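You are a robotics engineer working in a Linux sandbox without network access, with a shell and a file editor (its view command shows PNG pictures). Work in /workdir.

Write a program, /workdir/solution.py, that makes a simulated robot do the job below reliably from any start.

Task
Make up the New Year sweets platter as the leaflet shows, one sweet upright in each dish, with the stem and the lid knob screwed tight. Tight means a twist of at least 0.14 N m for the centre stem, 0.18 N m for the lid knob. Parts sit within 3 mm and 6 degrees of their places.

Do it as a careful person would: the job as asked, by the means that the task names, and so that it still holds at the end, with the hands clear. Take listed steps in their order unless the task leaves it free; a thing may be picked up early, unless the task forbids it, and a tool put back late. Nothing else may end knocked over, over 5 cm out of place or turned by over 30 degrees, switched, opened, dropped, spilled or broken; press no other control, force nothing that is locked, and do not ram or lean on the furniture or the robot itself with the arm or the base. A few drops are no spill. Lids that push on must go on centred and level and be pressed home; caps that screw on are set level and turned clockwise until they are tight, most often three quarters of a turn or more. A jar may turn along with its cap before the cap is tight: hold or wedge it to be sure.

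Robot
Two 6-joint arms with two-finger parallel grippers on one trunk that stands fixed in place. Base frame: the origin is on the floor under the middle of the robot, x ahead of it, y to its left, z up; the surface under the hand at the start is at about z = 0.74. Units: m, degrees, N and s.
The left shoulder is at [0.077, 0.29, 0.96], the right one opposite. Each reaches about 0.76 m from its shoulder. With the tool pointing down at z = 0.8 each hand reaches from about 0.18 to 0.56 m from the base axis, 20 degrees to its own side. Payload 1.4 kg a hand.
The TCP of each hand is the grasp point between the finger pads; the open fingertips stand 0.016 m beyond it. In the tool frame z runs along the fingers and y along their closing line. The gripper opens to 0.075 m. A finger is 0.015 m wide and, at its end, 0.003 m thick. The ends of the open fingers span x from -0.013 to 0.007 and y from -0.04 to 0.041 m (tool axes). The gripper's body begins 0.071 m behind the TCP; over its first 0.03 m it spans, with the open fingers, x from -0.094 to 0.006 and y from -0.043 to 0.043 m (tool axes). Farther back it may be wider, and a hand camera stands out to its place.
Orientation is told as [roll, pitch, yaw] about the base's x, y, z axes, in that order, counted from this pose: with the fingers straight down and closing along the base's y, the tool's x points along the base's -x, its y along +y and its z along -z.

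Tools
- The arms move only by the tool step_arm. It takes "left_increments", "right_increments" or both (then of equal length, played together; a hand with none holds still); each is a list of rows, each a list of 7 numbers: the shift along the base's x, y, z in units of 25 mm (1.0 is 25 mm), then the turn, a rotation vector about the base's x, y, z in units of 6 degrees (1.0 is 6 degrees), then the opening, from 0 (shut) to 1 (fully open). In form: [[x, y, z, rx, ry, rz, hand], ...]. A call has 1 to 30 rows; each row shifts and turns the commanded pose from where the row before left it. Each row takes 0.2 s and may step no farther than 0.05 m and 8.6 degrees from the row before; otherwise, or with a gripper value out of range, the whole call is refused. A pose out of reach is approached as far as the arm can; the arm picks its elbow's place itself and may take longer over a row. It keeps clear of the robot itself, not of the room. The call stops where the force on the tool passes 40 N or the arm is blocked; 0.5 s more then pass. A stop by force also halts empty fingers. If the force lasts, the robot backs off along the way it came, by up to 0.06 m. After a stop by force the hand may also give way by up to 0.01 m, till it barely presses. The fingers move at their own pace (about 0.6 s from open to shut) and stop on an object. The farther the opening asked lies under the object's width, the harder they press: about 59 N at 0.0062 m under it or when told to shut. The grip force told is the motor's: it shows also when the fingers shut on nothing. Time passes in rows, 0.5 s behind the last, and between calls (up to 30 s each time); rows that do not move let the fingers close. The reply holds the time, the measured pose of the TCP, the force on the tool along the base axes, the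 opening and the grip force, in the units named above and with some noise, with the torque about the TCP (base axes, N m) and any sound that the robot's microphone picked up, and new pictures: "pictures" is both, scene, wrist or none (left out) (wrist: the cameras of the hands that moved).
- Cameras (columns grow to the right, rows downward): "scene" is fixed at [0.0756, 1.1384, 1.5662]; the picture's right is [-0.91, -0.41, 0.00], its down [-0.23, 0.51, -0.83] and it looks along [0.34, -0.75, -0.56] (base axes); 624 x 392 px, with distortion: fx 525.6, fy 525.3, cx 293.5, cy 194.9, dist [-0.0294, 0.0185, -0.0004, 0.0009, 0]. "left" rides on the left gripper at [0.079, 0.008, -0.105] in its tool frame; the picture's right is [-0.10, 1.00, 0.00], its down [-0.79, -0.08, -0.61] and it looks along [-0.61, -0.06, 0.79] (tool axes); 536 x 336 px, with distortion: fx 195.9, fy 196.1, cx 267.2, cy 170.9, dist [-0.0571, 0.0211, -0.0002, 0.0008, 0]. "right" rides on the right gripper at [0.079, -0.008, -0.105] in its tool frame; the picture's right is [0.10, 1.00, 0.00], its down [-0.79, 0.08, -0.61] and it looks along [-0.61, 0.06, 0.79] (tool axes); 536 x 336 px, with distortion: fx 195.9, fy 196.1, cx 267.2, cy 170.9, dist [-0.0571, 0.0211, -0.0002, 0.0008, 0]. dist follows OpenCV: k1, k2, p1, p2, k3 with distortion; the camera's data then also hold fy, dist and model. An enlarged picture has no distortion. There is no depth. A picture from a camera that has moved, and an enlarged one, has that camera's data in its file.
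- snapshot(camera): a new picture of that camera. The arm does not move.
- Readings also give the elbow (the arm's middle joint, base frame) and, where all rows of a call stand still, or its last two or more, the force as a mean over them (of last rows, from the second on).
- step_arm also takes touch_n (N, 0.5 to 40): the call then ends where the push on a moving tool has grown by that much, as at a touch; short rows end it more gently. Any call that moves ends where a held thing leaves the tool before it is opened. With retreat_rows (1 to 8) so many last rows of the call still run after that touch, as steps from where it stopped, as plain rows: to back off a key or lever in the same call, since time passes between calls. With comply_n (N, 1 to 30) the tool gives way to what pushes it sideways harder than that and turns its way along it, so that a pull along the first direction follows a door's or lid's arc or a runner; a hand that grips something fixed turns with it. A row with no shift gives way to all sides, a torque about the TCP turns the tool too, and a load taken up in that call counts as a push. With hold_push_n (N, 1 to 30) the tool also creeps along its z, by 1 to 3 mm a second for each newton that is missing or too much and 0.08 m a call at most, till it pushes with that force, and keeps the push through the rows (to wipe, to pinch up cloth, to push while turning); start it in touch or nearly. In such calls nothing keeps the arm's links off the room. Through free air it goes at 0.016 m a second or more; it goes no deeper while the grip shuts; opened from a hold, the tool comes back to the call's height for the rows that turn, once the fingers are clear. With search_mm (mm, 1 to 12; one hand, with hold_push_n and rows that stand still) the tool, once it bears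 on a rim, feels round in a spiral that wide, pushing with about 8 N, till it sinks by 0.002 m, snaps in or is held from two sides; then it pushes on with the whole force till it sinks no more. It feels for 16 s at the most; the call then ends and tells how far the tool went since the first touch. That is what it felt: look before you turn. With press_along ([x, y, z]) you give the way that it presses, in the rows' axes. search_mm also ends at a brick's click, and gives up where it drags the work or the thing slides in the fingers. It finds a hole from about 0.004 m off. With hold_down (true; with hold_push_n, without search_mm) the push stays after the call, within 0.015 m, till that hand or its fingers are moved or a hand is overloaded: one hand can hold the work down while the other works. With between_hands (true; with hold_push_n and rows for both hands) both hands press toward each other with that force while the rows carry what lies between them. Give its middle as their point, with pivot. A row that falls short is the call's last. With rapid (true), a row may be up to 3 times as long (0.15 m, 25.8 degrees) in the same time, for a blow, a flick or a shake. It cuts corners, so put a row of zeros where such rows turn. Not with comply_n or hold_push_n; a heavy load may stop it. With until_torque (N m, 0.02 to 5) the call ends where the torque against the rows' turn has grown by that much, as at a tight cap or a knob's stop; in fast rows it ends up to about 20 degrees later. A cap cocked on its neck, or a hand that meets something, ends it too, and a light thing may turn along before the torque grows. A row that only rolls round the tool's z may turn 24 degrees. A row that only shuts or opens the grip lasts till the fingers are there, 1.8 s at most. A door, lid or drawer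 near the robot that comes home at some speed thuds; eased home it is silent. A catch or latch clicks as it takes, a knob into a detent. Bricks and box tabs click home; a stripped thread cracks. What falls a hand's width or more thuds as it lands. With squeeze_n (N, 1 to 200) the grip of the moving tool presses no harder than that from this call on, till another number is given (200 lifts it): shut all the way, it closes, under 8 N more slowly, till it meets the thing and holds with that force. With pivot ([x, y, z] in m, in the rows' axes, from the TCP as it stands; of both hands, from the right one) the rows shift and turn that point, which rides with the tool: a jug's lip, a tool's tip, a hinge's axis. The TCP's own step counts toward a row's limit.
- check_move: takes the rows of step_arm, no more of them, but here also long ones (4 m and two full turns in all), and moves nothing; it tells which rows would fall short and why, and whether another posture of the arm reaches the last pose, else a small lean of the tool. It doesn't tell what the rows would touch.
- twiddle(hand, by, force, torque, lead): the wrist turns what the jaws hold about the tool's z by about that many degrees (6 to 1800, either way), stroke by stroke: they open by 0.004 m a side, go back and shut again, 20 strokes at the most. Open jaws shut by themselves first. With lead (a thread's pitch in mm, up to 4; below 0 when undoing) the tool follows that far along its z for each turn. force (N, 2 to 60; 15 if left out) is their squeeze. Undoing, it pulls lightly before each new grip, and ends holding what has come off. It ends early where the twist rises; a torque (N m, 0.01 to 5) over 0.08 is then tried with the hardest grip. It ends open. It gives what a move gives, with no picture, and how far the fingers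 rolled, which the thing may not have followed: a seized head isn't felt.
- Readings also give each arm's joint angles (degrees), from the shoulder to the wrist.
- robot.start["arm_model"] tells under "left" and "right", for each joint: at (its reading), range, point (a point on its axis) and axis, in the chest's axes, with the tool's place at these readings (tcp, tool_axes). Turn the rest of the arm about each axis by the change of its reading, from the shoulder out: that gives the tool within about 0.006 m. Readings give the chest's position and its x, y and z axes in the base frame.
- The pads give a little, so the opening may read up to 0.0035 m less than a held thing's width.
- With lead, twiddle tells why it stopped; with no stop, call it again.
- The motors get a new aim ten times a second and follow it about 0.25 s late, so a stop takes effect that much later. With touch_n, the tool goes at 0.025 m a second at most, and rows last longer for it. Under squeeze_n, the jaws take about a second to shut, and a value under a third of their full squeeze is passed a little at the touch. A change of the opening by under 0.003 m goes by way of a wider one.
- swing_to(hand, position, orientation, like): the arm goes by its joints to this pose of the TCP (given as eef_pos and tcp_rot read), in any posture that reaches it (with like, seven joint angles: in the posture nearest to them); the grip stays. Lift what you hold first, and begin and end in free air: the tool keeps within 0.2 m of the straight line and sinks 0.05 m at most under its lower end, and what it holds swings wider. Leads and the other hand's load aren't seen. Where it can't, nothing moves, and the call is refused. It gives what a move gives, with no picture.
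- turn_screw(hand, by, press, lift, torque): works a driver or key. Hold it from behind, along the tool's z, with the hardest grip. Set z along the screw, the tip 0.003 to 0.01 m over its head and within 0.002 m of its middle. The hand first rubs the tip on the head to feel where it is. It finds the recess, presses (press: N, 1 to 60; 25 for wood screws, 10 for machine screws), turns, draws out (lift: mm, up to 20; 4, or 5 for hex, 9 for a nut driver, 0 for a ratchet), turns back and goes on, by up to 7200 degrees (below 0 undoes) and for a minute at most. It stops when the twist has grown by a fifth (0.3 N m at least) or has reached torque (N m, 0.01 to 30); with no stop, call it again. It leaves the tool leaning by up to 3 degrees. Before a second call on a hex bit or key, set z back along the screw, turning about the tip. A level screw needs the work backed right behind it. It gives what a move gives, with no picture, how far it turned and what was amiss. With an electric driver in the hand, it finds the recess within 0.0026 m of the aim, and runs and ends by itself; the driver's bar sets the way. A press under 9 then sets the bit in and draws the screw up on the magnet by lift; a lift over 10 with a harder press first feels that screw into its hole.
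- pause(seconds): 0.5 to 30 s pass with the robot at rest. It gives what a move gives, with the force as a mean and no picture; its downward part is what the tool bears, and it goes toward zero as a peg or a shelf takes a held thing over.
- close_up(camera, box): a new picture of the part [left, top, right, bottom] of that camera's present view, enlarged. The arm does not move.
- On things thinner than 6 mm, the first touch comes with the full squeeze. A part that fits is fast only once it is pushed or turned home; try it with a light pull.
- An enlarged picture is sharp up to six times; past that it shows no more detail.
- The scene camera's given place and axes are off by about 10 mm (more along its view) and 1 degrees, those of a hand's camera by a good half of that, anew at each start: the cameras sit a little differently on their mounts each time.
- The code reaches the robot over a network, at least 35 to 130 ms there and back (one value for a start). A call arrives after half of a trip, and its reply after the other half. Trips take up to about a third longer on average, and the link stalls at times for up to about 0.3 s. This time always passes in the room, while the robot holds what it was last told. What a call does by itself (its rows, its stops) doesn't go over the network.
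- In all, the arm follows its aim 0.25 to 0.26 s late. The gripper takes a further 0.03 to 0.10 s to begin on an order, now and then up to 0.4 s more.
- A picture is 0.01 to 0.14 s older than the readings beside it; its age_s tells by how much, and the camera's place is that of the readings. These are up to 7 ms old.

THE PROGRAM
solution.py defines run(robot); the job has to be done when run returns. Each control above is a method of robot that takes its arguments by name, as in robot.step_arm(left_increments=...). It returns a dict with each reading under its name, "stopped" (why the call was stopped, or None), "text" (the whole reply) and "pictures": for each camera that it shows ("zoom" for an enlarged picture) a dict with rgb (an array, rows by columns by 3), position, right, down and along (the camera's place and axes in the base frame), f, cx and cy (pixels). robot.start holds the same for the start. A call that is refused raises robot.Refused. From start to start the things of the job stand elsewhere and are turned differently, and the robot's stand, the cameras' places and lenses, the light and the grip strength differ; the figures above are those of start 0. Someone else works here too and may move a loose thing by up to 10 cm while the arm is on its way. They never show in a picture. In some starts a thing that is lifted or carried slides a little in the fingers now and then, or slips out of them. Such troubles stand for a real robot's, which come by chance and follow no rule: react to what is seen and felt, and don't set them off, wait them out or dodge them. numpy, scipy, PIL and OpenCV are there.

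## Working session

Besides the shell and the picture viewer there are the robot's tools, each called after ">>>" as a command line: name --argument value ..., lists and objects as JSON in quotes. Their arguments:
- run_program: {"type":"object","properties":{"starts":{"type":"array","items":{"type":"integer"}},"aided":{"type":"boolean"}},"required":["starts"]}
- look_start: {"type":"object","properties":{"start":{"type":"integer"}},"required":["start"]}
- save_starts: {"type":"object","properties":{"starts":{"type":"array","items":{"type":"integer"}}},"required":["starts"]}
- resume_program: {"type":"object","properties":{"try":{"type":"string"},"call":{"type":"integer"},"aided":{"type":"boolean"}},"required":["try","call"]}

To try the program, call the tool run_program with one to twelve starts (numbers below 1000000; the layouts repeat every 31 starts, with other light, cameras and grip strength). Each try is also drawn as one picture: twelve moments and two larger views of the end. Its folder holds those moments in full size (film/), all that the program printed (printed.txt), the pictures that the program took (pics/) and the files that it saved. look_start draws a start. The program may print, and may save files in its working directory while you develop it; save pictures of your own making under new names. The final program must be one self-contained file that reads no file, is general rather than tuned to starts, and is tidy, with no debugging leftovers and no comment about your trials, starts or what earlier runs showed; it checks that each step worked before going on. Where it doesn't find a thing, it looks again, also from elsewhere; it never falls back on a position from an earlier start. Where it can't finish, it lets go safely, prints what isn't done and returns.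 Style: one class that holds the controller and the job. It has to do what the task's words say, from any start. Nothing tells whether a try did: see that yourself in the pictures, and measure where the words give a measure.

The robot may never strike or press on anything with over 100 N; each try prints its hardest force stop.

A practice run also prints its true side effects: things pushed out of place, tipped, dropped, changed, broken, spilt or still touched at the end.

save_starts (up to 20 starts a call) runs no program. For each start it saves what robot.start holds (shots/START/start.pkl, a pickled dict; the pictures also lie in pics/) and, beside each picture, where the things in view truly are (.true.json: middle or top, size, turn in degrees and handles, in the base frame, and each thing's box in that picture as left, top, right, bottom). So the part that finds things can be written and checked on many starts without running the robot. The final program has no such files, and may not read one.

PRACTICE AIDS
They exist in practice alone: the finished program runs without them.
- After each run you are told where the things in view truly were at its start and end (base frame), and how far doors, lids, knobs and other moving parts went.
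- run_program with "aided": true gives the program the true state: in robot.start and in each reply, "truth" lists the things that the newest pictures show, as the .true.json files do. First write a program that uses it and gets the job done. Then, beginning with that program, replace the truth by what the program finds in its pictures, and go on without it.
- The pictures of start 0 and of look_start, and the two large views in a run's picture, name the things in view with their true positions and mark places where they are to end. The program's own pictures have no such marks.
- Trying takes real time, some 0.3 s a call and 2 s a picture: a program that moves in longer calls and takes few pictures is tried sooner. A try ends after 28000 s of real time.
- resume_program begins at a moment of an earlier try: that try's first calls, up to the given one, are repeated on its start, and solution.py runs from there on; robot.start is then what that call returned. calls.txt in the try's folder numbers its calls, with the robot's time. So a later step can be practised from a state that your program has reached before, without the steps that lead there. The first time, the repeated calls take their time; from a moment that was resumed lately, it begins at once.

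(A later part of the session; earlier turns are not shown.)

```bash
cd /workdir; sed -n 1,430p src/e_job.py
```

```text
# ---------------------------------------------------------------- the job

ORDER = ("stem", "cream", "green", "jelly", "ingot", "lid", "knob")
TWISTS = dict(stem=0.40, knob=0.44)  # as read, which includes some 0.15 N m of the wrist's friction
HOVER, STROKE = 0.05, 50 * DEG
ASIDES = (0, 1.2, -1.2, 2.4, -2.4, 0.6, -0.6, 1.8, -1.8, 3.6, -3.6)
PLATTER_HANDY = np.array([0.41, 0.03])
TCP, PAD = np.zeros(3), np.array([0, 0, 0.012])
# For the left hand: x, y, height over the table, yaw, tilt. The right hand mirrors them.
PARKING = (0.25, 0.335, 0.22, 10, 10)
LOOKOUTS = [(0.30, 0.14, 0.23, -10, 10), (0.42, 0.08, 0.16, -75, 10), (0.44, 0.12, 0.16, 20, 25),
            (0.45, 0.22, 0.18, -30, 40), (0.48, 0.33, 0.20, 15, 35), (0.34, 0.34, 0.20, 55, 15),
            (0.46, 0.30, 0.15, -70, 0), (0.30, 0.30, 0.16, -15, -5)]
LEAST_MATCH = dict(platter=0.4, cream=0.5, green=0.5, jelly=0.5, ingot=0.35, stem=0.35, lid=0.35, knob=0.35)


class Job:
    """Raises RuntimeError for a mishap that another try may mend, LookupError where none can."""

    def __init__(self, robot):
        self.robot, self.arms, self.seats = robot, {}, seats()
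        for side in SIDES:
            T, picture = read_pose(robot.start, side), robot.start["pictures"][side]
            self.arms[side] = SimpleNamespace(
                side=side, aim=T, q=read_joints(robot.start, side), play=np.zeros(6),
                opening=0.075, width=0.075, twist=0.0, thing=None, held=None, move=None, parked=False,
                errors=ERROR_MEANS.copy(), expected=ERROR_MEANS.copy(), doubt=np.diag(ERROR_SPREADS ** 2),
                mount=inverse(T) @ camera_pose(picture), lens=lens_of(picture))
        self.things = [SimpleNamespace(number=number, kind=kind, T=None, lost=True, seated=None, done=False,
                                       tight=False, tried=[], misfits=0)
                       for number, kind in enumerate(k for k in KINDS for _ in range(KINDS[k].count))]
        self.platter, self.table, self.room = self.things[0], None, np.full(MAP_SIZE, TABLE, np.float32)
        self.note(robot.start)

    # ------------------------------------------------------------ moving an arm

    def note(self, reply):
        for side, arm in self.arms.items():
            q = read_joints(reply, side)
            arm.play = np.clip(arm.play - (q - arm.q), -PLAY, PLAY)
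            arm.q, arm.width, arm.twist = q, reply[side + "_grip_width"], reply[side + "_ft_torque"][2]

    def bent(self, arm, q):
        """What the gears make of these joint readings, coming from the present ones."""
        return q + np.clip(arm.play - (q - arm.q), -PLAY, PLAY) + GIVE * gravity_torques(arm.side, q)

    def tool(self, arm, q=None):
        return true_tool(arm.side, self.bent(arm, arm.q if q is None else q), arm.errors)

    def order_for(self, arm, q):
        """The pose to command so that the arm, with its sag and its load, is drawn toward these joint angles."""
        load = KINDS[arm.thing.kind].weight if arm.thing else 0
        return forward(arm.side, q - SAG + pushing(arm.side, q, load * UP))

    def ease(self, arm):
        """Commands the pose that the arm has, when the commanded pose isn't known."""
        arm.aim = self.order_for(arm, arm.q)
        try:
            self.note(self.robot.swing_to(hand=arm.side, position=arm.aim[:3, 3].tolist(),
                                          orientation=angles_of(arm.aim).tolist(),
                                          like=np.insert(arm.q / DEG, 2, 0).tolist()))
        except self.robot.Refused:
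            arm.aim = forward(arm.side, arm.q)

    def send(self, arm, aims, may_stop=False, **options):
        """Gives the arm these joint aims in turn. Tells why it stopped, if it may and did."""
        rows = []
        for q in aims:
            step = step_between(arm.aim, self.order_for(arm, q))
            parts = int(max(np.linalg.norm(step[:3]) / 0.049, np.linalg.norm(step[3:]) / (8.5 * DEG))) + 1
            rows += [[*(step / parts / np.repeat([0.025, 6 * DEG], 3)).tolist(), float(arm.opening / 0.075)]] * parts
            arm.aim = moved(arm.aim, step)
        fell_short = False
        for k in range(0, len(rows), 30):
            reply = self.robot.step_arm(**{arm.side + "_increments": rows[k:k + 30]}, **options)
            self.note(reply)
            fell_short |= "out of reach" in reply["text"]
            if reply["stopped"]:
                self.ease(arm)
                if may_stop:
                    return reply["stopped"]
                raise RuntimeError(reply["stopped"])
        if fell_short:
            self.ease(arm)

    def leading(self, arm, path):
        """Aims that lead the joints along a path by as much as their friction holds them back."""
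        return [q + friction_lag(arm.side, q) * np.clip((q - before) * len(path) / (0.25 * DEG), -1, 1)
                for before, q in zip([arm.q, *path], path)]

    def follow(self, arm, path):
        """Takes the joints along a path."""
        aims, steps, play = self.leading(arm, path), np.diff([arm.q, *path], axis=0), arm.play
        self.send(arm, aims + [aims[-1]] * 2 + [path[-1]])
        for step in steps:
            play = np.clip(play - step, -PLAY, PLAY)
        arm.play = np.where(np.abs(steps).sum(0) > 2 * DEG, play, arm.play)

    def shift(self, arm, q):
        """Takes the joints to angles near their present ones."""
        self.follow(arm, np.linspace(arm.q, q, int(np.abs(q - arm.q).max() / (2 * DEG)) + 4)[1:])

    def glide(self, arm, T, pace):
        start = self.tool(arm)
        step = step_between(start, T)
        count = int(max(np.linalg.norm(step[:3]) / pace, np.linalg.norm(step[3:]) / (6 * DEG))) + 1
        self.follow(arm, [readings_for(arm.side, moved(start, step * (k + 1) / count), arm.errors)
                          for k in range(count)])

    def travel(self, arm, T):
        """Goes to T, as low as the hand and its load can pass over everything, with the other arm out of the way."""
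        for other in self.arms.values():
            if other is not arm and not other.parked:
                self.park(other)
        self.cross(arm, T)
        arm.parked = False

    def cross(self, arm, T):
        points = hand_points(max(arm.opening, arm.width))
        if arm.thing:
            points = np.vstack([points, apply(arm.held, body_points(arm.thing.kind))])
        start, ground = self.tool(arm), self.ground(0.02)
        way = sweep(arm.side, start, T)
        level = max(P[2, 3] + 0.02 - clearance(ground, apply(P, points)) for P in way)
        way = [raised(P, max(0, level - P[2, 3])) for P in way]
        up, down = (np.arange(0.015, P[2, 3] - Q[2, 3], 0.02) for P, Q in ((way[0], start), (way[-1], T)))
        way = [raised(start, h) for h in up] + way + [raised(T, h) for h in down[::-1]] + [T]
        self.follow(arm, [readings_for(arm.side, P, arm.errors) for P in way])

    def posture(self, arm, x, y, height, yaw, tilt):
        s = SIDES[arm.side]
        return pose([x, s * y, TABLE + height], tool_axes(s * yaw * DEG, tilt * DEG))

    def park(self, arm):
        self.cross(arm, self.posture(arm, *PARKING))
        arm.parked = True

    def grip(self, arm, opening, squeeze=None):
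        self.send(arm, [arm.q])
        arm.opening, options = opening, {"squeeze_n": squeeze} if squeeze else {}
        row = [0.0] * 6 + [float(opening / 0.075)]
        self.note(self.robot.step_arm(**{arm.side + "_increments": [row, row]}, **options))

    # ------------------------------------------------------------ fine moves
    # A joint comes to rest a little off its aim, and sticks when it is to turn by a small angle. So a
    # fine move turns few joints while the rest stand still, and starts from what the readings tell.

    def rates(self, arm, q, point):
        return jacobian(arm.side, q + arm.errors[:6], point - arm.errors[12:15])

    def solved(self, arm, q, point, goal, joints):
        """q with these joints turned so that a point of the tool comes as near to goal as they can bring it."""
        q = q.copy()
        for _ in range(6):
            here = apply(self.tool(arm, q), point)
            q[joints] += np.linalg.lstsq(self.rates(arm, q, here)[:3, joints], goal - here, rcond=None)[0]
        return np.clip(q, JOINT_LOW + 1.5 * DEG, JOINT_HIGH - 1.5 * DEG)

    def over(self, arm, T, point, height):
        """The joint readings from which a plunge by this height ends in the tool pose T."""
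        return self.solved(arm, readings_for(arm.side, T, arm.errors), point, apply(raised(T, height), point),
                           [0, *PLUNGERS])

    def trim(self, arm, point, goal, within, joint, others=PLUNGERS):
        """Turns one joint until the others, turned later, can bring a point of the tool within this of goal."""
        def solution():
            q = self.solved(arm, arm.q, point, goal, [joint, *others])
            return q, (q - arm.q) * np.eye(6)[joint]

        for _ in range(4):
            q, change = solution()
            if np.linalg.norm(apply(self.tool(arm, q), point) - apply(self.tool(arm, q - change), point)) < within:
                return
            if abs(change[joint]) < 0.6 * DEG:
                self.shift(arm, arm.q - 0.7 * DEG * np.sign(change))
            self.shift(arm, arm.q + solution()[1])

    def align(self, arm, T, point, height, within):
        """Gets ready for a plunge by this height that ends in the tool pose T."""
        q = self.over(arm, T, point, height)
        if (np.abs(q - arm.q) > np.array([0.5, 1.5, 0.7, 1.5, 0.7, 0.5]) * DEG).any():
            self.shift(arm, q)
        self.trim(arm, point, apply(T, point), 0.0025, 0)
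        self.trim(arm, point, apply(T, point), within, 4)

    def plunge(self, arm, point, goal):
        """Takes a point of the tool straight down or up to goal, or onto what lies between, by the
        shoulder and the wrist's pitch alone. Tells where the point got to."""
        start, path = apply(self.tool(arm), point), [arm.q]
        for share in np.linspace(0, 1, int(abs(goal[2] - start[2]) / 0.0035) + 3)[1:]:
            place = start + (goal - start) * np.minimum(1, share * np.array([2.5, 2.5, 1]))
            path.append(self.solved(arm, path[-1], point, place, PLUNGERS))
        aims = self.leading(arm, path[1:])
        self.send(arm, aims + aims[-1:])
        return apply(self.tool(arm), point)

    def lift(self, arm, height):
        self.plunge(arm, TCP, raised(self.tool(arm), height)[:3, 3])

    def descend(self, arm, T):
        """Plunges the open fingers to the pose T; if they end off it, again from a little above."""
        aim = goal = apply(T, PAD)
        for _ in range(3):
            if apply(self.tool(arm), PAD)[2] < goal[2] + 0.007:
                self.plunge(arm, PAD, goal + 0.011 * UP)
            miss = self.plunge(arm, PAD, aim) - goal
            if np.linalg.norm(miss) < 0.002:
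                return
            aim = aim - np.clip(miss, -0.003, 0.003)
        if np.linalg.norm(miss) > 0.004:
            raise RuntimeError("the fingers don't get down to their place")

    def rub(self, arm, point, place, sunk):
        """Slides a point of the held thing to place by the wrist, under a light push of the shoulder.
        Tells whether it dropped below the height sunk on the way."""
        here, force = apply(self.tool(arm), point), 0.0
        way = unit((place - here) * [1, 1, 0])
        for _ in range(14):
            left = (place - here) * [1, 1, 0]
            if here[2] < sunk or left @ way < 0.0005 or force > 3:
                break
            change = self.solved(arm, arm.q, point, here + 0.002 * unit(left), [3, 4]) - arm.q
            lead = friction_lag(arm.side, arm.q) * (SHOULDER + np.clip(change / (0.15 * DEG), -1, 1))
            push = pushing(arm.side, arm.q, -2.7 * UP) + pushing(arm.side, arm.q, force * unit(left)) * (1 - SHOULDER)
            self.send(arm, [arm.q + lead + push + share * change for share in (0.25, 0.5, 0.75, 1)])
            before, here = here, apply(self.tool(arm), point)
            force = max(0, force + 200 * (0.002 - (here - before) @ way))
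        return here[2] < sunk

    def wrist_path(self, arm, poses):
        """Joint angles that turn the tool through these poses while the shoulder and the elbow stand still."""
        q, path, joints = arm.q.copy(), [], [0, 3, 4, 5]
        weight = 1 / np.array([0.0003, 0.0003, 0.003, 1.5 * DEG, 1.5 * DEG, DEG])
        for T in poses:
            for _ in range(3):
                now = self.tool(arm, q)
                J = self.rates(arm, q, now[:3, 3])[:, joints]
                q[joints] += np.linalg.lstsq(J * weight[:, None], step_between(now, T) * weight, rcond=None)[0]
            path.append(q.copy())
        return path

    # ------------------------------------------------------------ seeing

    def resting(self, but=None):
        held = [arm.thing for arm in self.arms.values()]
        return [t for t in self.things if not t.lost and not any(t is h for h in held + [but])]

    def ground(self, margin, but=None):
        return np.maximum(self.room, height_map(self.resting(but), margin))

    def set_camera(self, view):
        view.tool = true_tool(view.arm.side, view.bent, view.arm.errors)
        view.T = view.tool @ moved(view.arm.mount, view.arm.errors[6:12])

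    def view_of(self, arm, picture):
        view = SimpleNamespace(
            arm=arm, image=cv2.GaussianBlur(np.float32(picture["rgb"]), (0, 0), 0.6),
            bent=self.bent(arm, joints_at(arm.side, camera_pose(picture) @ inverse(arm.mount))), **lens_of(picture))
        self.set_camera(view)
        view.free = beside_hand(view, view.tool, arm.width)
        return view

    def look(self, arm, around=None):
        """A picture from the arm's camera: the whole of it, or enlarged round these points."""
        if around is None:
            return self.view_of(arm, self.robot.snapshot(camera=arm.side)["pictures"][arm.side])
        whole = SimpleNamespace(T=self.tool(arm) @ moved(arm.mount, arm.errors[6:12]), **arm.lens)
        pixels = project(whole, around)
        box = np.r_[np.clip(pixels.min(0) - 12, 0, whole.size - 60), np.clip(pixels.max(0) + 12, 60, whole.size)]
        return self.view_of(arm, self.robot.close_up(camera=arm.side, box=box.astype(int).tolist())["pictures"]["zoom"])

    def parts(self, thing):
        dishes = [(t.kind, t.seated) for t in self.things if t.kind in DISHES and t.done]
        return alone(thing.kind) + (dishes if thing is self.platter else [])

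    def cover(self, view, but):
        """For each pixel, the height of the top of the other things that lie there."""
        bodies = [apply(t.T, body_points(t.kind)) for t in self.resting(but) if t.kind not in ("platter", "lid")]
        if view.arm.thing and view.arm.thing is not but and view.arm.thing.kind != "lid":
            bodies.append(apply(view.tool @ view.arm.held, body_points(view.arm.thing.kind)))
        cover = np.zeros(view.image.shape[:2], np.float32)
        for points in sorted(bodies, key=lambda p: p[:, 2].max()):
            if ((points - view.T[:3, 3]) @ view.T[:3, 2]).min() > 0.03:
                paint(view, cover, points, float(points[:, 2].max()), 1)
        return cover

    def measure(self, view, thing, T, spread, reach, turns=(0,)):
        """The fit of a thing within about reach of T, or None if the picture doesn't show it there."""
        parts = self.parts(thing)
        if sample(view.free, project(view, apply(T, body_points(thing.kind)))[None]).mean() < 0.25:
            return None
        cover = self.cover(view, thing)
        best = fit(view, parts, T, spread, 0.003, cover)
        if best.match < 0.92:
            best = max(best, fit_nearby(view, parts, T, turns, reach, spread, cover) or best, key=lambda f: f.match)
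        return best if best.match > LEAST_MATCH[thing.kind] and best.shown > 0.25 else None

    def sightings(self, view, reach, farthest):
        """Sightings of the things that stand on the table itself."""
        self.set_camera(view)
        found = []
        for thing in self.resting():
            if thing.T[2, 3] == TABLE and np.linalg.norm(thing.T[:3, 3] - view.T[:3, 3]) < farthest:
                lean = 0.001 if thing.kind in SMALL else 0.02
                turns = [a + b for a in ((0, 120, 240) if thing.kind in DISHES else (0,))
                         for b in ((-10, 0, 10) if KINDS[thing.kind].folds < 24 else (0,))]
                fitted = self.measure(view, thing, thing.T, [0.006] * 3 + [lean, lean, yaw_spread(thing.kind)],
                                      reach, np.array(turns) * DEG)
                found += [sighting(view, thing, fitted)] if fitted else []
        return found

    def adjust(self, sightings, keep):
        """Solves for the arms' errors and the places of the things on the table that suit these sightings best."""
        slots = {side: np.arange(17) + 17 * k for k, side in enumerate(self.arms)}
        things = {s.thing.number: s.thing for s in sightings}
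        slots.update({number: np.arange(3) + 34 + 3 * k for k, number in enumerate(things)})
        for tolerance in (1e4, 300, 30, 12, 12):
            H, b = np.eye(34 + 3 * len(things)) * 10, np.zeros(34 + 3 * len(things))
            for side, arm in self.arms.items():
                H[np.ix_(slots[side], slots[side])] = np.linalg.inv(arm.doubt)
                b[slots[side]] = np.linalg.solve(arm.doubt, arm.expected - arm.errors)
            for s in sightings:
                self.set_camera(s.view)
                arm, seen, axes = s.view.arm, s.view.T @ s.T, np.kron(np.eye(2), s.view.T[:3, :3])
                miss, weight = step_between(seen, s.thing.T), axes @ s.weight @ axes.T
                weight /= 1 + miss @ weight @ miss / tolerance
                J = np.hstack([sensitivity(arm.side, s.view.bent, arm.errors, arm.mount, s.thing.T[:3, 3]), -np.eye(6)[:, [0, 1, 5]]])
                at = np.r_[slots[arm.side], slots[s.thing.number]]
                H[np.ix_(at, at)] += J.T @ weight @ J
                b[at] += J.T @ weight @ miss
            step = np.linalg.solve(H, b)
            for side, arm in self.arms.items():
                arm.errors = arm.errors + step[slots[side]]
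            for number, thing in things.items():
                x, y, yaw = step[slots[number]]
                thing.T = standing(thing.T[:2, 3] + [x, y], heading(thing.T) + yaw * (KINDS[thing.kind].folds < 24))
        for side, arm in self.arms.items() if keep else ():
            arm.expected, arm.doubt = arm.errors, np.linalg.inv(H)[np.ix_(slots[side], slots[side])]
        for thing in self.things:
            thing.T = thing.T if thing.seated is None else self.platter.T @ thing.seated

    def refresh(self, view, reach=0.012):
        """Updates what this picture shows of the things on the table and of the arm's errors. Tells what was seen."""
        view.arm.doubt = view.arm.doubt + np.diag(ERROR_DRIFTS ** 2)
        found = self.sightings(view, reach, 0.36)
        self.adjust(found, keep=True)
        self.set_camera(view)
        return {s.thing.number for s in found}

    def check_fingers(self, arm):
        """Finds the camera's seat on the hand from the outline of the open fingers."""
        view = self.look(arm, apply(self.tool(arm), np.vstack(finger_lumps(0.075, 2))))
        view.free = np.pad(np.ones(np.subtract(view.free.shape, 4), np.float32), 2)
        fingers = alone("fingers")
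        guesses = [pose(view.tool[:3, 3] + d * view.T[:3, 2], view.tool[:3, :3]) for d in (-0.012, 0, 0.012)]
        fitted = max((fit(view, fingers, T, [0.008] * 3 + [0.012] * 3, 0.007) for T in guesses), key=lambda f: f.match)
        if fitted.match > 0.5:
            J = sensitivity(arm.side, view.bent, arm.errors, arm.mount, fitted.T[:3, 3]) * (np.arange(17) // 6 == 1)
            noise = np.linalg.inv(fitted.information + np.eye(6)) + np.diag(np.square([0.0005] * 3 + [0.01] * 3))
            gain = arm.doubt @ J.T @ np.linalg.inv(J @ arm.doubt @ J.T + noise)
            arm.expected = arm.errors = arm.errors + gain @ step_between(fitted.T, view.tool)
            arm.doubt = arm.doubt - gain @ J @ arm.doubt

    def platter_in(self, view, near, reach):
        """The platter's fit, from a guess that may be well off, also in height."""
        parts = self.parts(self.platter)
        guesses = [moved(near, np.array([0, 0, z, 0, 0, a * DEG])) for z in (-0.02, 0, 0.02) for a in (-15, 0, 15)]
        T, _ = search(view, parts, guesses, reach, 0.003)
        for slack in (0.008, 0.003):
            fitted = fit(view, parts, T, [0.02] * 3 + [0.08, 0.08, 0.2], slack)
            T = fitted.T
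        return fitted if fitted.match > 0.5 and fitted.shown > 0.35 else None

    def survey(self):
        """Looks the table over with both hands, which also tells their errors."""
        views = []
        for arm in self.arms.values():
            self.ease(arm)
        for arm in self.arms.values():
            for k, lookout in enumerate(LOOKOUTS):
                self.travel(arm, self.posture(arm, *lookout))
                if k in (0, 5):
                    self.check_fingers(arm)
                views.append(self.look(arm))
        self.make_out(views)
        for thing in self.things:
            self.find(thing)
        feet = np.vstack([apply(t.T, body_points(t.kind)) for t in self.things])
        self.table = cv2.convexHull(np.float32(feet[:, :2]))
        return True

    def make_out(self, views):
        """Finds the platter in the views, then by its help the rest, and from all of it the arms' errors."""
        found = []
        for view in views:
            self.set_camera(view)
            fits = [self.platter_in(view, pose(place), 0.05) for place in patches(view, "platter")[:1]]
            found += [(view, f) for f in fits if f and abs(heading(f.T)) < 30 * DEG]
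        if not found:
            raise LookupError("no platter in sight")
        self.platter.T, self.platter.lost = standing(np.median([f.T[:2, 3] for _, f in found], axis=0)), False
        self.adjust([sighting(view, self.platter, f) for view, f in found], keep=False)
        self.room = leaflet_room(self.leaflet_in(views))
        seen = [(kind, f) for view in views for kind in ORDER for f in candidates(view, kind, self.room)]
        votes = [sum(g.match ** 8 for other, g in seen if other == kind and apart(f.T, g.T) < 0.015
                     and abs(wrapped(heading(f.T) - heading(g.T), 2 * np.pi / KINDS[kind].folds)) < 20 * DEG)
                 + 0.1 * f.match for kind, f in seen]
        for k in np.argsort(votes)[::-1]:
            kind, f = seen[k]
            missing = [t for t in self.things if t.kind == kind and t.lost]
            if missing and votes[k] > 0.25 and all(apart(f.T, t.T) > 0.02 + 0.5 * (KINDS[kind].radius + KINDS[t.kind].radius)
                                                   for t in self.resting()):
                missing[0].T, missing[0].lost = standing(f.T[:2, 3], heading(f.T)), False
        for reach, keep in ((0.012, False), (0.004, True)):
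            self.adjust([s for view in views for s in self.sightings(view, reach, 0.5)], keep)
        self.room = leaflet_room(self.leaflet_in(views))

    def leaflet_in(self, views):
        """The place of the leaflet's foot, which lies behind the platter."""
        guess, information, pull = standing(self.platter.T[:2, 3] + [0.155, 0]), np.eye(2) / 0.01 ** 2, np.zeros(2)
        for view in views:
            self.set_camera(view)
            f = fit(view, alone("leaflet"), guess, [0.01, 0.01] + [1e-4] * 4, 0.015, self.cover(view, None))
            if f.match > 0.4:
                information, pull = information + f.information[:2, :2], pull + f.information[:2, :2] @ (f.T - guess)[:2, 3]
        return standing(guess[:2, 3] + np.linalg.solve(information, pull))

    def lookouts(self, near):
        """Arms and poses to look from: first round this place, if there is one, then all over the table."""
        arms = list(self.arms.values())
```

```bash
cd /workdir; sed -n 430,860p src/e_job.py
```

```text
        arms = list(self.arms.values())
        if near is not None:
            arms.sort(key=lambda arm: apart(near, pose(arm_base(arm.side))) + 0.08 * arm.parked)
            x, y = near[:2, 3] - arm_base(arms[0].side)[:2]
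            for back, height, turn in ((0.06, 0.14, 0), (0.03, 0.16, 50), (0.03, 0.16, -50), (0.14, 0.2, 0)):
                swing, out = np.arctan2(y, x), np.clip(np.hypot(x, y) - back, 0.2, 0.5)
                place = arm_base(arms[0].side)[:2] + out * rz(swing)[:2, 0]
                yield arms[0], pose([*place, TABLE + height], tool_axes(swing + turn * DEG, (out - 0.2) * 100 * DEG))
        for arm, lookout in product(arms, LOOKOUTS):
            yield arm, self.posture(arm, *lookout)

    def find(self, thing):
        """Looks for a thing, if it is lost, from one place after another."""
        for arm, T in self.lookouts(thing.T) if thing.lost else ():
            arm.opening = arm.opening if arm.thing else 0.075
            self.travel(arm, T)
            view = self.look(arm)
            self.refresh(view)
            if self.recognise(view, thing):
                return
        if thing.lost:
            raise LookupError(f"a {KINDS[thing.kind].name} is not to be found")

    def recognise(self, view, thing):
        if thing is self.platter:
            fits = [f for f in [self.platter_in(view, thing.T, 0.12)] if f]
        else:
            peers = [t for t in self.resting() if (t.kind in SMALL) == (thing.kind in SMALL) and t is not self.platter]
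            fits = [f for f in candidates(view, thing.kind, self.room) if f.match > 0.72
                    and all(apart(f.T, t.T) > 0.03 for t in peers)]
        if fits:
            T = max(fits, key=lambda f: f.match).T
            aloft = thing is not self.platter and apart(T, self.platter.T) < PLATTER_RADIUS
            thing.T, thing.lost = raised(standing(T[:2, 3], heading(T)), aloft * (FLOOR + 0.002)), False
        return not thing.lost

    def lose(self, thing, why):
        thing.lost = True
        raise RuntimeError(f"the {KINDS[thing.kind].name} {why}")

    # ------------------------------------------------------------ planning

    def strain(self, arm, T, hand, ground, rise=HOVER):
        """How awkward it is to come down to this tool pose; inf if it is out of reach or the hand won't fit."""
        room, elbow = np.inf, np.inf
        for P in (T, raised(T, rise)):
            q = rough_readings(arm.side, P, arm.errors)
            room, elbow = min(room, joint_room(q)), min(elbow, q[2])
            if room < 5 * DEG:
                return np.inf
        if clearance(ground, apply(T, hand)) < 0.001:
            return np.inf
        return max(0, 55 - elbow / DEG) / 25 + max(0, 15 - room / DEG) / 10

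    def stances(self, kind, T, ground, leaving, among=None):
        """For each arm and grasp that can take a thing at T (or leave it there): the strain, and T turned to suit."""
        folds, found = 1 if kind == "platter" else KINDS[kind].folds, {}
        turned = [T @ pose(R=rz(2 * np.pi * k / folds)) for k in range(folds)]
        rise = 0.085 if kind == "lid" and leaving else HOVER
        for side, number in product(self.arms, range(len(GRASPS[kind]))) if among is None else among:
            grasp = GRASPS[kind][number]
            if apart(T, pose(arm_base(side))) < 0.85:
                strains = [self.strain(self.arms[side], P @ grasp.tool, grasp.hands[leaving], ground, rise)
                           + 0.1 * abs(wrapped(heading(P @ grasp.tool @ pose(R=DOWN)) - bearing(side, P))) for P in turned]
                if min(strains) < np.inf:
                    found[side, number] = min(strains) + grasp.drawback / 2, turned[np.argmin(strains)]
        return found

    def joined(self, thing, takes, leaves, seat=None):
        """The easiest move that takes a thing in one of these ways and leaves it in one of those, if there is any."""
        moves = [SimpleNamespace(strain=takes[key][0] + leaves[key][0] + thing.tried.count(key), key=key,
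                                 arm=self.arms[key[0]], grasp=GRASPS[thing.kind][key[1]], thing=thing, seat=seat,
                                 source=takes[key][1], goal=leaves[key][1])
                 for key in takes if key in leaves]
        return min(moves, key=lambda move: move.strain, default=None)

    def free_spots(self, thing, near, ground):
        """Well-spread places for a thing where the table is known to be and to be bare, the nearest first."""
        radius, spots = KINDS[thing.kind].radius, []
        bare = cv2.distanceTransform(np.uint8(ground < TABLE + 0.001), cv2.DIST_L2, 5) * CELL
        grid = np.mgrid[0.24:0.62:0.015, -0.5:0.55:0.015].reshape(2, -1).T
        for xy in grid[np.argsort(np.linalg.norm(grid - near, axis=1))]:
            if (bare[tuple(cells(xy))] > radius + 0.015 and cv2.pointPolygonTest(self.table, tuple(xy), True) > 0.6 * radius
                    and all(np.linalg.norm(xy - other) > 0.05 for other in spots)):
                spots.append(xy)
        return spots[:14]

    def next_move(self, things):
        """The next move of one of these things: onto a seat or, where no grasp does that, to a spot on the way.
        The hand stays steep at the seat if it can, since its camera judges distances badly at a slant."""
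        kind = things[0].kind
        astray = [t for t in things if apart(t.T, self.platter.T) < PLATTER_RADIUS + KINDS[kind].radius / 2][:1]
        things, ground = astray or things, self.ground(0.002, *astray)
        takes = [self.stances(kind, t.T, self.ground(0.003, t), False) for t in things]
        free = [seat for seat in self.seats if seat.kind == kind and not seat.thing]
        ways = [self.stances(kind, self.platter.T @ seat.T, ground, True) for seat in free]
        for tilt in (25 * DEG, 90 * DEG):
            leaves = [{key: way[key] for key in way if GRASPS[kind][key[1]].tilt < tilt} for way in ways]
            direct = [[m for m in (self.joined(t, take, leave, seat) for t, take in zip(things, takes)) if m]
                      for seat, leave in zip(free, leaves)]
            moves = min(filter(None, direct), key=len, default=None) or self.first_legs(things, takes, leaves)
            if moves:
                return min(moves, key=lambda move: move.strain)

    def first_legs(self, things, takes, leaves):
        """Moves to spots on the table from which a second move goes on to a seat, with the strain of both."""
        kind, moves = things[0].kind, []
        turns = {1: range(0, 360, 20), 2: range(0, 180, 30)}.get(KINDS[kind].folds, [0])
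        for thing, take in zip(things, takes):
            ground = self.ground(0.005, thing)
            spots = self.free_spots(thing, self.platter.T[:2, 3] - [0.08, 0], ground) if take and any(leaves) else []
            for spot in (standing(xy, yaw * DEG) for xy, yaw in product(spots, turns)):
                there = self.joined(thing, take, self.stances(kind, spot, ground, True, take))
                onward = [self.joined(thing, self.stances(kind, spot, ground, False, leave), leave)
                          for leave in (leaves if there else ())]
                if any(onward):
                    there.strain += min(move.strain for move in onward if move)
                    moves.append(there)
        return moves

    # ------------------------------------------------------------ handling

    def approach(self, arm, thing, stance):
        """Comes over a tool pose, given in the thing's frame, and looks at the thing from there."""
        before = thing.T
        self.travel(arm, self.tool(arm, self.over(arm, before @ stance, PAD, HOVER)))
        self.look_after(self.look(arm), thing)
        if np.abs(step_between(before, thing.T) / np.repeat([0.012, 12 * DEG], 3)).max() > 1:
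            raise RuntimeError(f"the {KINDS[thing.kind].name} has been moved")

    def pick(self, move):
        arm, thing, grasp = move.arm, move.thing, move.grasp
        arm.opening, arm.move, thing.T = grasp.openings[0], move, move.source
        self.approach(arm, thing, grasp.tool)
        stance = thing.T @ grasp.tool
        self.align(arm, stance, PAD, HOVER, 0.001)
        self.descend(arm, stance)
        self.grip(arm, 0, grasp.squeeze)
        if not -0.0028 < arm.width - grasp.width < 0.0035:
            raise RuntimeError(f"the fingers missed the {KINDS[thing.kind].name}")
        off = apply(inverse(stance), self.tool(arm)[:3, 3]) * [1, 0, 1]
        arm.thing, arm.held = thing, inverse(stance @ pose(off)) @ thing.T

    def look_after(self, view, thing):
        """Updates a thing's pose from a picture that ought to show it."""
        seen = self.refresh(view)
        if thing.T[2, 3] != TABLE:
            lean = 0.04 if thing.kind in SMALL else 0.1
            fitted = self.measure(view, thing, thing.T, [0.004, 0.004, 0.001 if thing.kind in SMALL else 0.004,
                                                         lean, lean, yaw_spread(thing.kind)], 0.012)
            if fitted:
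                thing.T, seen = fitted.T, {thing.number}
        if thing.number not in seen:
            self.lose(thing, "is not where it was")

    def check_hold(self, arm):
        """Measures how the thing sits in the fingers, which leave it free only in their own plane."""
        thing, dish = arm.thing, arm.thing.kind in DISHES
        if not -0.0028 < arm.width - arm.move.grasp.width < 0.0035:
            raise RuntimeError(f"the {KINDS[thing.kind].name} has slipped in the fingers")
        view = self.look(arm, apply(self.tool(arm) @ arm.held, 1.15 * body_points(thing.kind)))
        T, leeway = view.tool @ arm.held, 0.003 if thing.kind in SMALL else 0.005
        fitted = self.measure(view, thing, T, [leeway] * 3 + [10 * leeway] * 2 + [yaw_spread(thing.kind) / 3], 0.008)
        if fitted:
            axes = turning_about(view.tool[:3, 3], T[:3, 3]) @ np.kron(np.eye(2), view.tool[:3, :3])
            prior = axes @ np.diag(np.square([0.002, 0.001 if dish else 0.0004, 0.002, 0.03, 0.04, 0.03])) @ axes.T
            miss, doubt = step_between(T, fitted.T), doubt_of(view, thing.kind, fitted, 0.02 * dish)
            prior *= max(1, miss @ np.linalg.solve(prior + doubt, miss) / 8)
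            arm.held = inverse(view.tool) @ moved(T, prior @ np.linalg.solve(prior + doubt, miss))

    def put(self, arm, goal, seat=None):
        """Takes the held thing over its goal, looks at both, and lowers it."""
        thing, place = arm.thing, inverse(self.platter.T) @ goal
        entry, rest = (seat.entry, seat.rest) if seat else (0, 0)
        height, socket = max(entry + 0.018, 0.034), KINDS[thing.kind].socket * UP
        self.travel(arm, self.tool(arm, self.over(arm, goal @ inverse(arm.held), apply(arm.held, socket), height)))
        for attempt in range(len(ASIDES) if thing.kind in TWISTS else 5):
            if seat:
                self.look_after(self.look(arm), self.platter)
                goal = self.platter.T @ place
            self.check_hold(arm)
            if not entry:
                self.align(arm, goal @ inverse(arm.held), apply(arm.held, socket), height, 0.0008)
            if not entry or self.enter(arm, goal, seat, height, attempt):
                self.plunge(arm, apply(arm.held, socket), apply(raised(goal, rest - 0.003), socket))
                self.release(arm, goal)
                return
            self.plunge(arm, apply(arm.held, socket), apply(raised(goal, height), socket))
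        raise RuntimeError(f"the {KINDS[thing.kind].name} doesn't go in")

    def enter(self, arm, goal, seat, height, attempt):
        """Lands the held thing on the mouth of its seat and rubs it along a line. Tells whether it dropped in.
        A dish is rubbed along its bay, the rest away from the shoulder; each attempt takes another line."""
        kind = KINDS[seat.kind]
        along = rz(heading(goal) if seat.kind in DISHES else bearing(arm.side, goal))
        marks = [along @ [mark * min(1.8, 1 + 0.2 * attempt), ASIDES[attempt] * kind.leeway, 0] for mark in seat.marks]
        point, mouth = apply(arm.held, kind.socket * UP), apply(goal, (kind.socket + seat.entry) * UP)
        self.align(arm, pose(marks[0]) @ goal @ inverse(arm.held), point, height, 0.45 * kind.leeway)
        landed = self.plunge(arm, point, mouth + marks[0] - 0.004 * UP)
        sunk = max(landed[2], mouth[2] - 0.001) - 0.004
        return any(self.rub(arm, point, mouth + mark, sunk) for mark in marks[1:])

    def release(self, arm, T):
        """Leaves the held thing, which is at about T, and lifts the hand off it."""
        thing = arm.thing
        self.grip(arm, arm.move.grasp.openings[1])
        thing.T, arm.thing = T, None
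        self.lift(arm, HOVER)

    def carry(self, move):
        arm, thing, seat = move.arm, move.thing, move.seat
        place = inverse(self.platter.T) @ move.goal
        thing.tried.append(move.key)
        self.pick(move)
        self.lift(arm, 0.025)
        self.put(arm, self.platter.T @ place if seat else move.goal, seat)
        if seat:
            self.check_seat(arm, thing, seat, place)

    def check_seat(self, arm, thing, seat, place):
        """Looks whether a thing sits in its place; one that has failed to before is judged less finely."""
        thing.T = raised(self.platter.T @ place, seat.rest)
        self.look_after(self.look(arm), thing)
        miss = step_between(raised(self.platter.T @ place, seat.rest), thing.T)
        within = 0.005 if seat.rest else 0.0023 + 0.0006 * thing.misfits
        if np.linalg.norm(miss[:2]) > within or miss[2] > 0.004 or np.linalg.norm(miss[3:]) > 4 * DEG:
            thing.misfits += 1
            raise RuntimeError(f"the {KINDS[thing.kind].name} doesn't sit in its place")
        found = inverse(self.platter.T) @ moved(self.platter.T @ place, miss * [1, 1, 0, 0, 0, 1])
        seat.thing, thing.seated, thing.done = thing, place if seat.rest else found, True

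    def hook(self, thing):
        """Draws a dish that lies out of reach nearer, with the shut fingers inside it."""
        ground, hand, ways = self.ground(0.002), hand_points(0), []
        for arm, tilt, roll, back, aside in product(self.arms.values(), range(20, 56, 5), (0, 70, -70, 90, -90, 105, -105),
                                                    (0, 0.008, 0.016), (0, 0.012, -0.012)):
            yaw = bearing(arm.side, thing.T)
            tip = pose(thing.T[:3, 3] + rz(yaw) @ [-back, aside, 0.013], tool_axes(yaw, tilt * DEG) @ rz(roll * DEG))
            strain = self.strain(arm, tip @ pose([0, 0, -0.016]), hand[hand[:, 2] < -0.035], ground)
            ways.append((strain + tilt / 30 + 30 * (back + abs(aside)), arm, tip @ pose([0, 0, -0.016])))
        strain, arm, stance = min(ways, key=lambda way: way[0])
        if strain == np.inf:
            raise LookupError(f"a {KINDS[thing.kind].name} is out of reach")
        others, here = np.vstack([apply(t.T, body_points(t.kind)) for t in self.resting(thing)]), thing.T[:2, 3]
        pulls = {turn: -0.085 * rz(bearing(arm.side, thing.T) + turn * DEG)[:, 0] for turn in range(-50, 51, 10)}
        pull = pulls[max(pulls, key=lambda turn: min(0.06, distance_to_track(others, here, here + 0.7 * pulls[turn][:2]).min())
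                         - abs(turn) / 5000)]
        arm.opening, stance = 0, inverse(thing.T) @ stance
        self.approach(arm, thing, stance)
        self.glide(arm, thing.T @ stance, 0.007)
        self.glide(arm, pose(pull) @ thing.T @ stance, 0.007)
        self.glide(arm, pose(HOVER * UP - 0.2 * pull) @ self.tool(arm), 0.008)
        thing.T, thing.lost = pose(0.7 * pull) @ thing.T, True

    def draw_platter(self):
        """One step toward having the platter where both hands work well on it. Tells whether it is there."""
        platter, start, ways = self.platter, self.platter.T[:2, 3], []
        bodies = [(t, apply(t.T, body_points(t.kind))) for t in self.resting(platter)]
        for xy in np.mgrid[0.38:0.62:0.01, -0.1:0.2:0.01].reshape(2, -1).T:
            if cv2.pointPolygonTest(self.table, tuple(xy), True) > 0.085:
                blocking = [t for t, points in bodies if distance_to_track(points, start, xy).min()
                            < min(PLATTER_RADIUS + 0.012, distance_to_track(points, start, start).min() - 0.002)]
                if all(t.kind in SMALL for t in blocking):
                    ways.append((np.linalg.norm((xy - PLATTER_HANDY) * [1, 0.6]) + 0.008 * len(blocking), xy, blocking))
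        cost, xy, blocking = min(ways, key=lambda way: way[0], default=(np.inf, start, []))
        if np.linalg.norm((start - PLATTER_HANDY) * [1, 0.6]) < cost + 0.025:
            return True
        if blocking:
            track = [SimpleNamespace(kind="lid", T=standing(at)) for at in np.linspace(start, xy, 4)]
            self.set_aside(blocking[0], height_map(track, 0.012))
        else:
            self.drag(standing(xy, heading(platter.T)))
        return False

    def set_aside(self, thing, barred):
        ground = np.maximum(self.ground(0.005, thing), barred)
        take = self.stances(thing.kind, thing.T, self.ground(0.003, thing), False)
        moves = [self.joined(thing, take, self.stances(thing.kind, standing(xy), ground, True, take))
                 for xy in self.free_spots(thing, thing.T[:2, 3], ground)]
        if not any(moves):
            raise LookupError(f"there is no room for a {KINDS[thing.kind].name}")
        self.carry(min(filter(None, moves), key=lambda move: move.strain + 4 * apart(move.source, move.goal)))

    def drag(self, goal):
        """Slides the platter by the part of its rim that goes ahead."""
        platter, ground, ahead = self.platter, self.ground(0.002), unit(goal[:3, 3] - self.platter.T[:3, 3])
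        takes = self.stances("platter", platter.T, ground, False)
        leaves = self.stances("platter", goal, self.ground(0.002, platter), True, takes)
        leaves = {key: (strain - 30 * (goal[:3, :3] @ GRASPS["platter"][key[1]].tool[:3, 3]) @ ahead, T)
                  for key, (strain, T) in leaves.items()}
        move = self.joined(platter, takes, leaves)
        if not move:
            raise LookupError("the platter's rim is out of reach")
        self.pick(move)
        self.glide(move.arm, goal @ inverse(move.arm.held), 0.006)
        self.release(move.arm, goal)
        platter.lost = not self.recognise(self.look(move.arm), platter)

    # ------------------------------------------------------------ screwing

    def screw_down(self, thing):
        """Turns the stem or the knob clockwise, stroke by stroke, until it is tight."""
        grasp, ground = SCREW_GRASPS[thing.kind], self.ground(0.002, thing)

        def stance(angle):
            return pose(apply(self.platter.T, thing.seated[:3, 3]), rz(bearing(arm.side, self.platter.T) + angle)) @ grasp.tool

        strains = {}
        for arm in self.arms.values():
            strains[arm.side] = max(self.strain(arm, stance(a), grasp.hands[0], ground) for a in (-STROKE, 0, STROKE))
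        arm = self.arms[min(strains, key=strains.get)]
        if strains[arm.side] == np.inf:
            raise LookupError(f"the {KINDS[thing.kind].name} is out of reach")
        arm.opening = grasp.openings[0]
        self.travel(arm, self.tool(arm, self.over(arm, stance(0), PAD, HOVER)))
        self.look_after(self.look(arm), self.platter)
        self.align(arm, stance(0), PAD, HOVER, 0.001)
        self.descend(arm, stance(0))
        back, on = np.linspace(-STROKE, STROKE, 11)[1:], np.linspace(STROKE, -STROKE, 17)[1:]
        for _ in range(24):
            now = heading(self.tool(arm) @ inverse(stance(0)))
            self.follow(arm, self.wrist_path(arm, [stance(a) for a in back[back > min(now, 0.9 * STROKE)]]))
            if abs(self.tool(arm)[2, 3] - stance(0)[2, 3]) > 0.0025:
                self.descend(arm, stance(STROKE))
            self.trim(arm, TCP, stance(STROKE)[:3, 3], 0.0013, 3, [4])
            self.trim(arm, TCP, stance(STROKE)[:3, 3], 0.0013, 4, [3])
            self.clasp(arm, thing, grasp.squeeze)
            aims = self.leading(arm, self.wrist_path(arm, [stance(a) for a in on]))
            stiff = self.send(arm, aims + pushing(arm.side, arm.q, -3 * UP), True, until_torque=0.13)
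            if stiff and self.tighten(arm, thing, stance):
                break
            self.grip(arm, grasp.openings[1])
        else:
            raise RuntimeError(f"the {KINDS[thing.kind].name} doesn't get tight")
        self.grip(arm, grasp.openings[0])
        self.lift(arm, HOVER)
        self.look_after(self.look(arm), thing)
        thing.tight = True

    def clasp(self, arm, thing, squeeze):
        self.grip(arm, 0, squeeze)
        if not -0.003 < arm.width - SCREW_GRASPS[thing.kind].width < 0.002:
            raise RuntimeError(f"the fingers missed the {KINDS[thing.kind].name}")

    def tighten(self, arm, thing, stance):
        """Turns on in steps with a hard grip, pressing so that the platter stays. Tells whether it got tight."""
        self.clasp(arm, thing, 50)
        now, turn = heading(self.tool(arm) @ inverse(stance(0))), 0
        path = self.wrist_path(arm, [stance(now - a * DEG) for a in np.arange(0, 36, 0.5)])
        path += pushing(arm.side, arm.q, -8 * UP)
        while turn < len(path):
            self.send(arm, [path[turn]] * 2)
            if turn and arm.twist > TWISTS[thing.kind]:
                return True
            turn += int(np.clip(16 * (TWISTS[thing.kind] - arm.twist), 0, 5)) + 1
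        return False

    # ------------------------------------------------------------ the whole

    def advance(self, kind):
        """One step toward having all things of this kind in their places. Tells whether they are."""
        things = [t for t in self.things if t.kind == kind]
        waiting = [t for t in things if not t.done]
        if waiting:
            move = self.next_move(waiting)
            if move:
                self.carry(move)
            elif kind in DISHES:
                self.hook(min(waiting, key=lambda t: t.T[0, 3]))
            else:
                raise LookupError(f"no grasp takes the {KINDS[kind].name} to its place")
        elif kind in TWISTS and not things[0].tight:
            self.screw_down(things[0])
        else:
            return True

    def recover(self):
        """Gets the hands empty and clear after a mishap. What they still hold goes back where it came from."""
        for arm in self.arms.values():
            thing = arm.thing
            if thing and thing is not self.platter and arm.width > 0.5 * arm.move.grasp.width:
                self.put(arm, arm.move.source)
            elif not arm.parked:
                self.grip(arm, min(0.075, max(arm.opening, arm.width + 0.012)))
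                if thing:
                    thing.T, thing.lost, arm.thing = standing((self.tool(arm) @ arm.held)[:2, 3]), True, None
                self.lift(arm, np.clip(TABLE + 0.14 - self.tool(arm)[2, 3], 0, HOVER))

    def persist(self, step, *arguments):
        """Repeats a step until it tells that it is through, mending mishaps on the way."""
        mishaps, shaken = 0, False
        for _ in range(40):
            try:
                if shaken:
                    self.recover()
                shaken = False
                for thing in self.things if self.table is not None else ():
                    self.find(thing)
                if step(*arguments):
                    return
            except RuntimeError as mishap:
                print(f"Trying again: {mishap}.")
                mishaps, shaken = mishaps + 1, True
                if mishaps > 10:
                    break
        raise LookupError("too many tries failed")

    def work(self):
        try:
            self.persist(self.survey)
            self.persist(self.draw_platter)
            for kind in ORDER:
                self.persist(self.advance, kind)
        except (LookupError, self.robot.Refused) as reason:
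            print(f"Giving up: {reason}.")
        try:
            self.recover()
            for arm in self.arms.values():
                self.park(arm)
        except (RuntimeError, self.robot.Refused) as reason:
            print(f"The hands are not parked: {reason}.")
        undone = [KINDS[t.kind].name for t in self.things[1:] if not t.done or (t.kind in TWISTS and not t.tight)]
        print("Not done: " + ", ".join(undone) + "." if undone else "The platter is made up.")


def run(robot):
    Job(robot).work()
```

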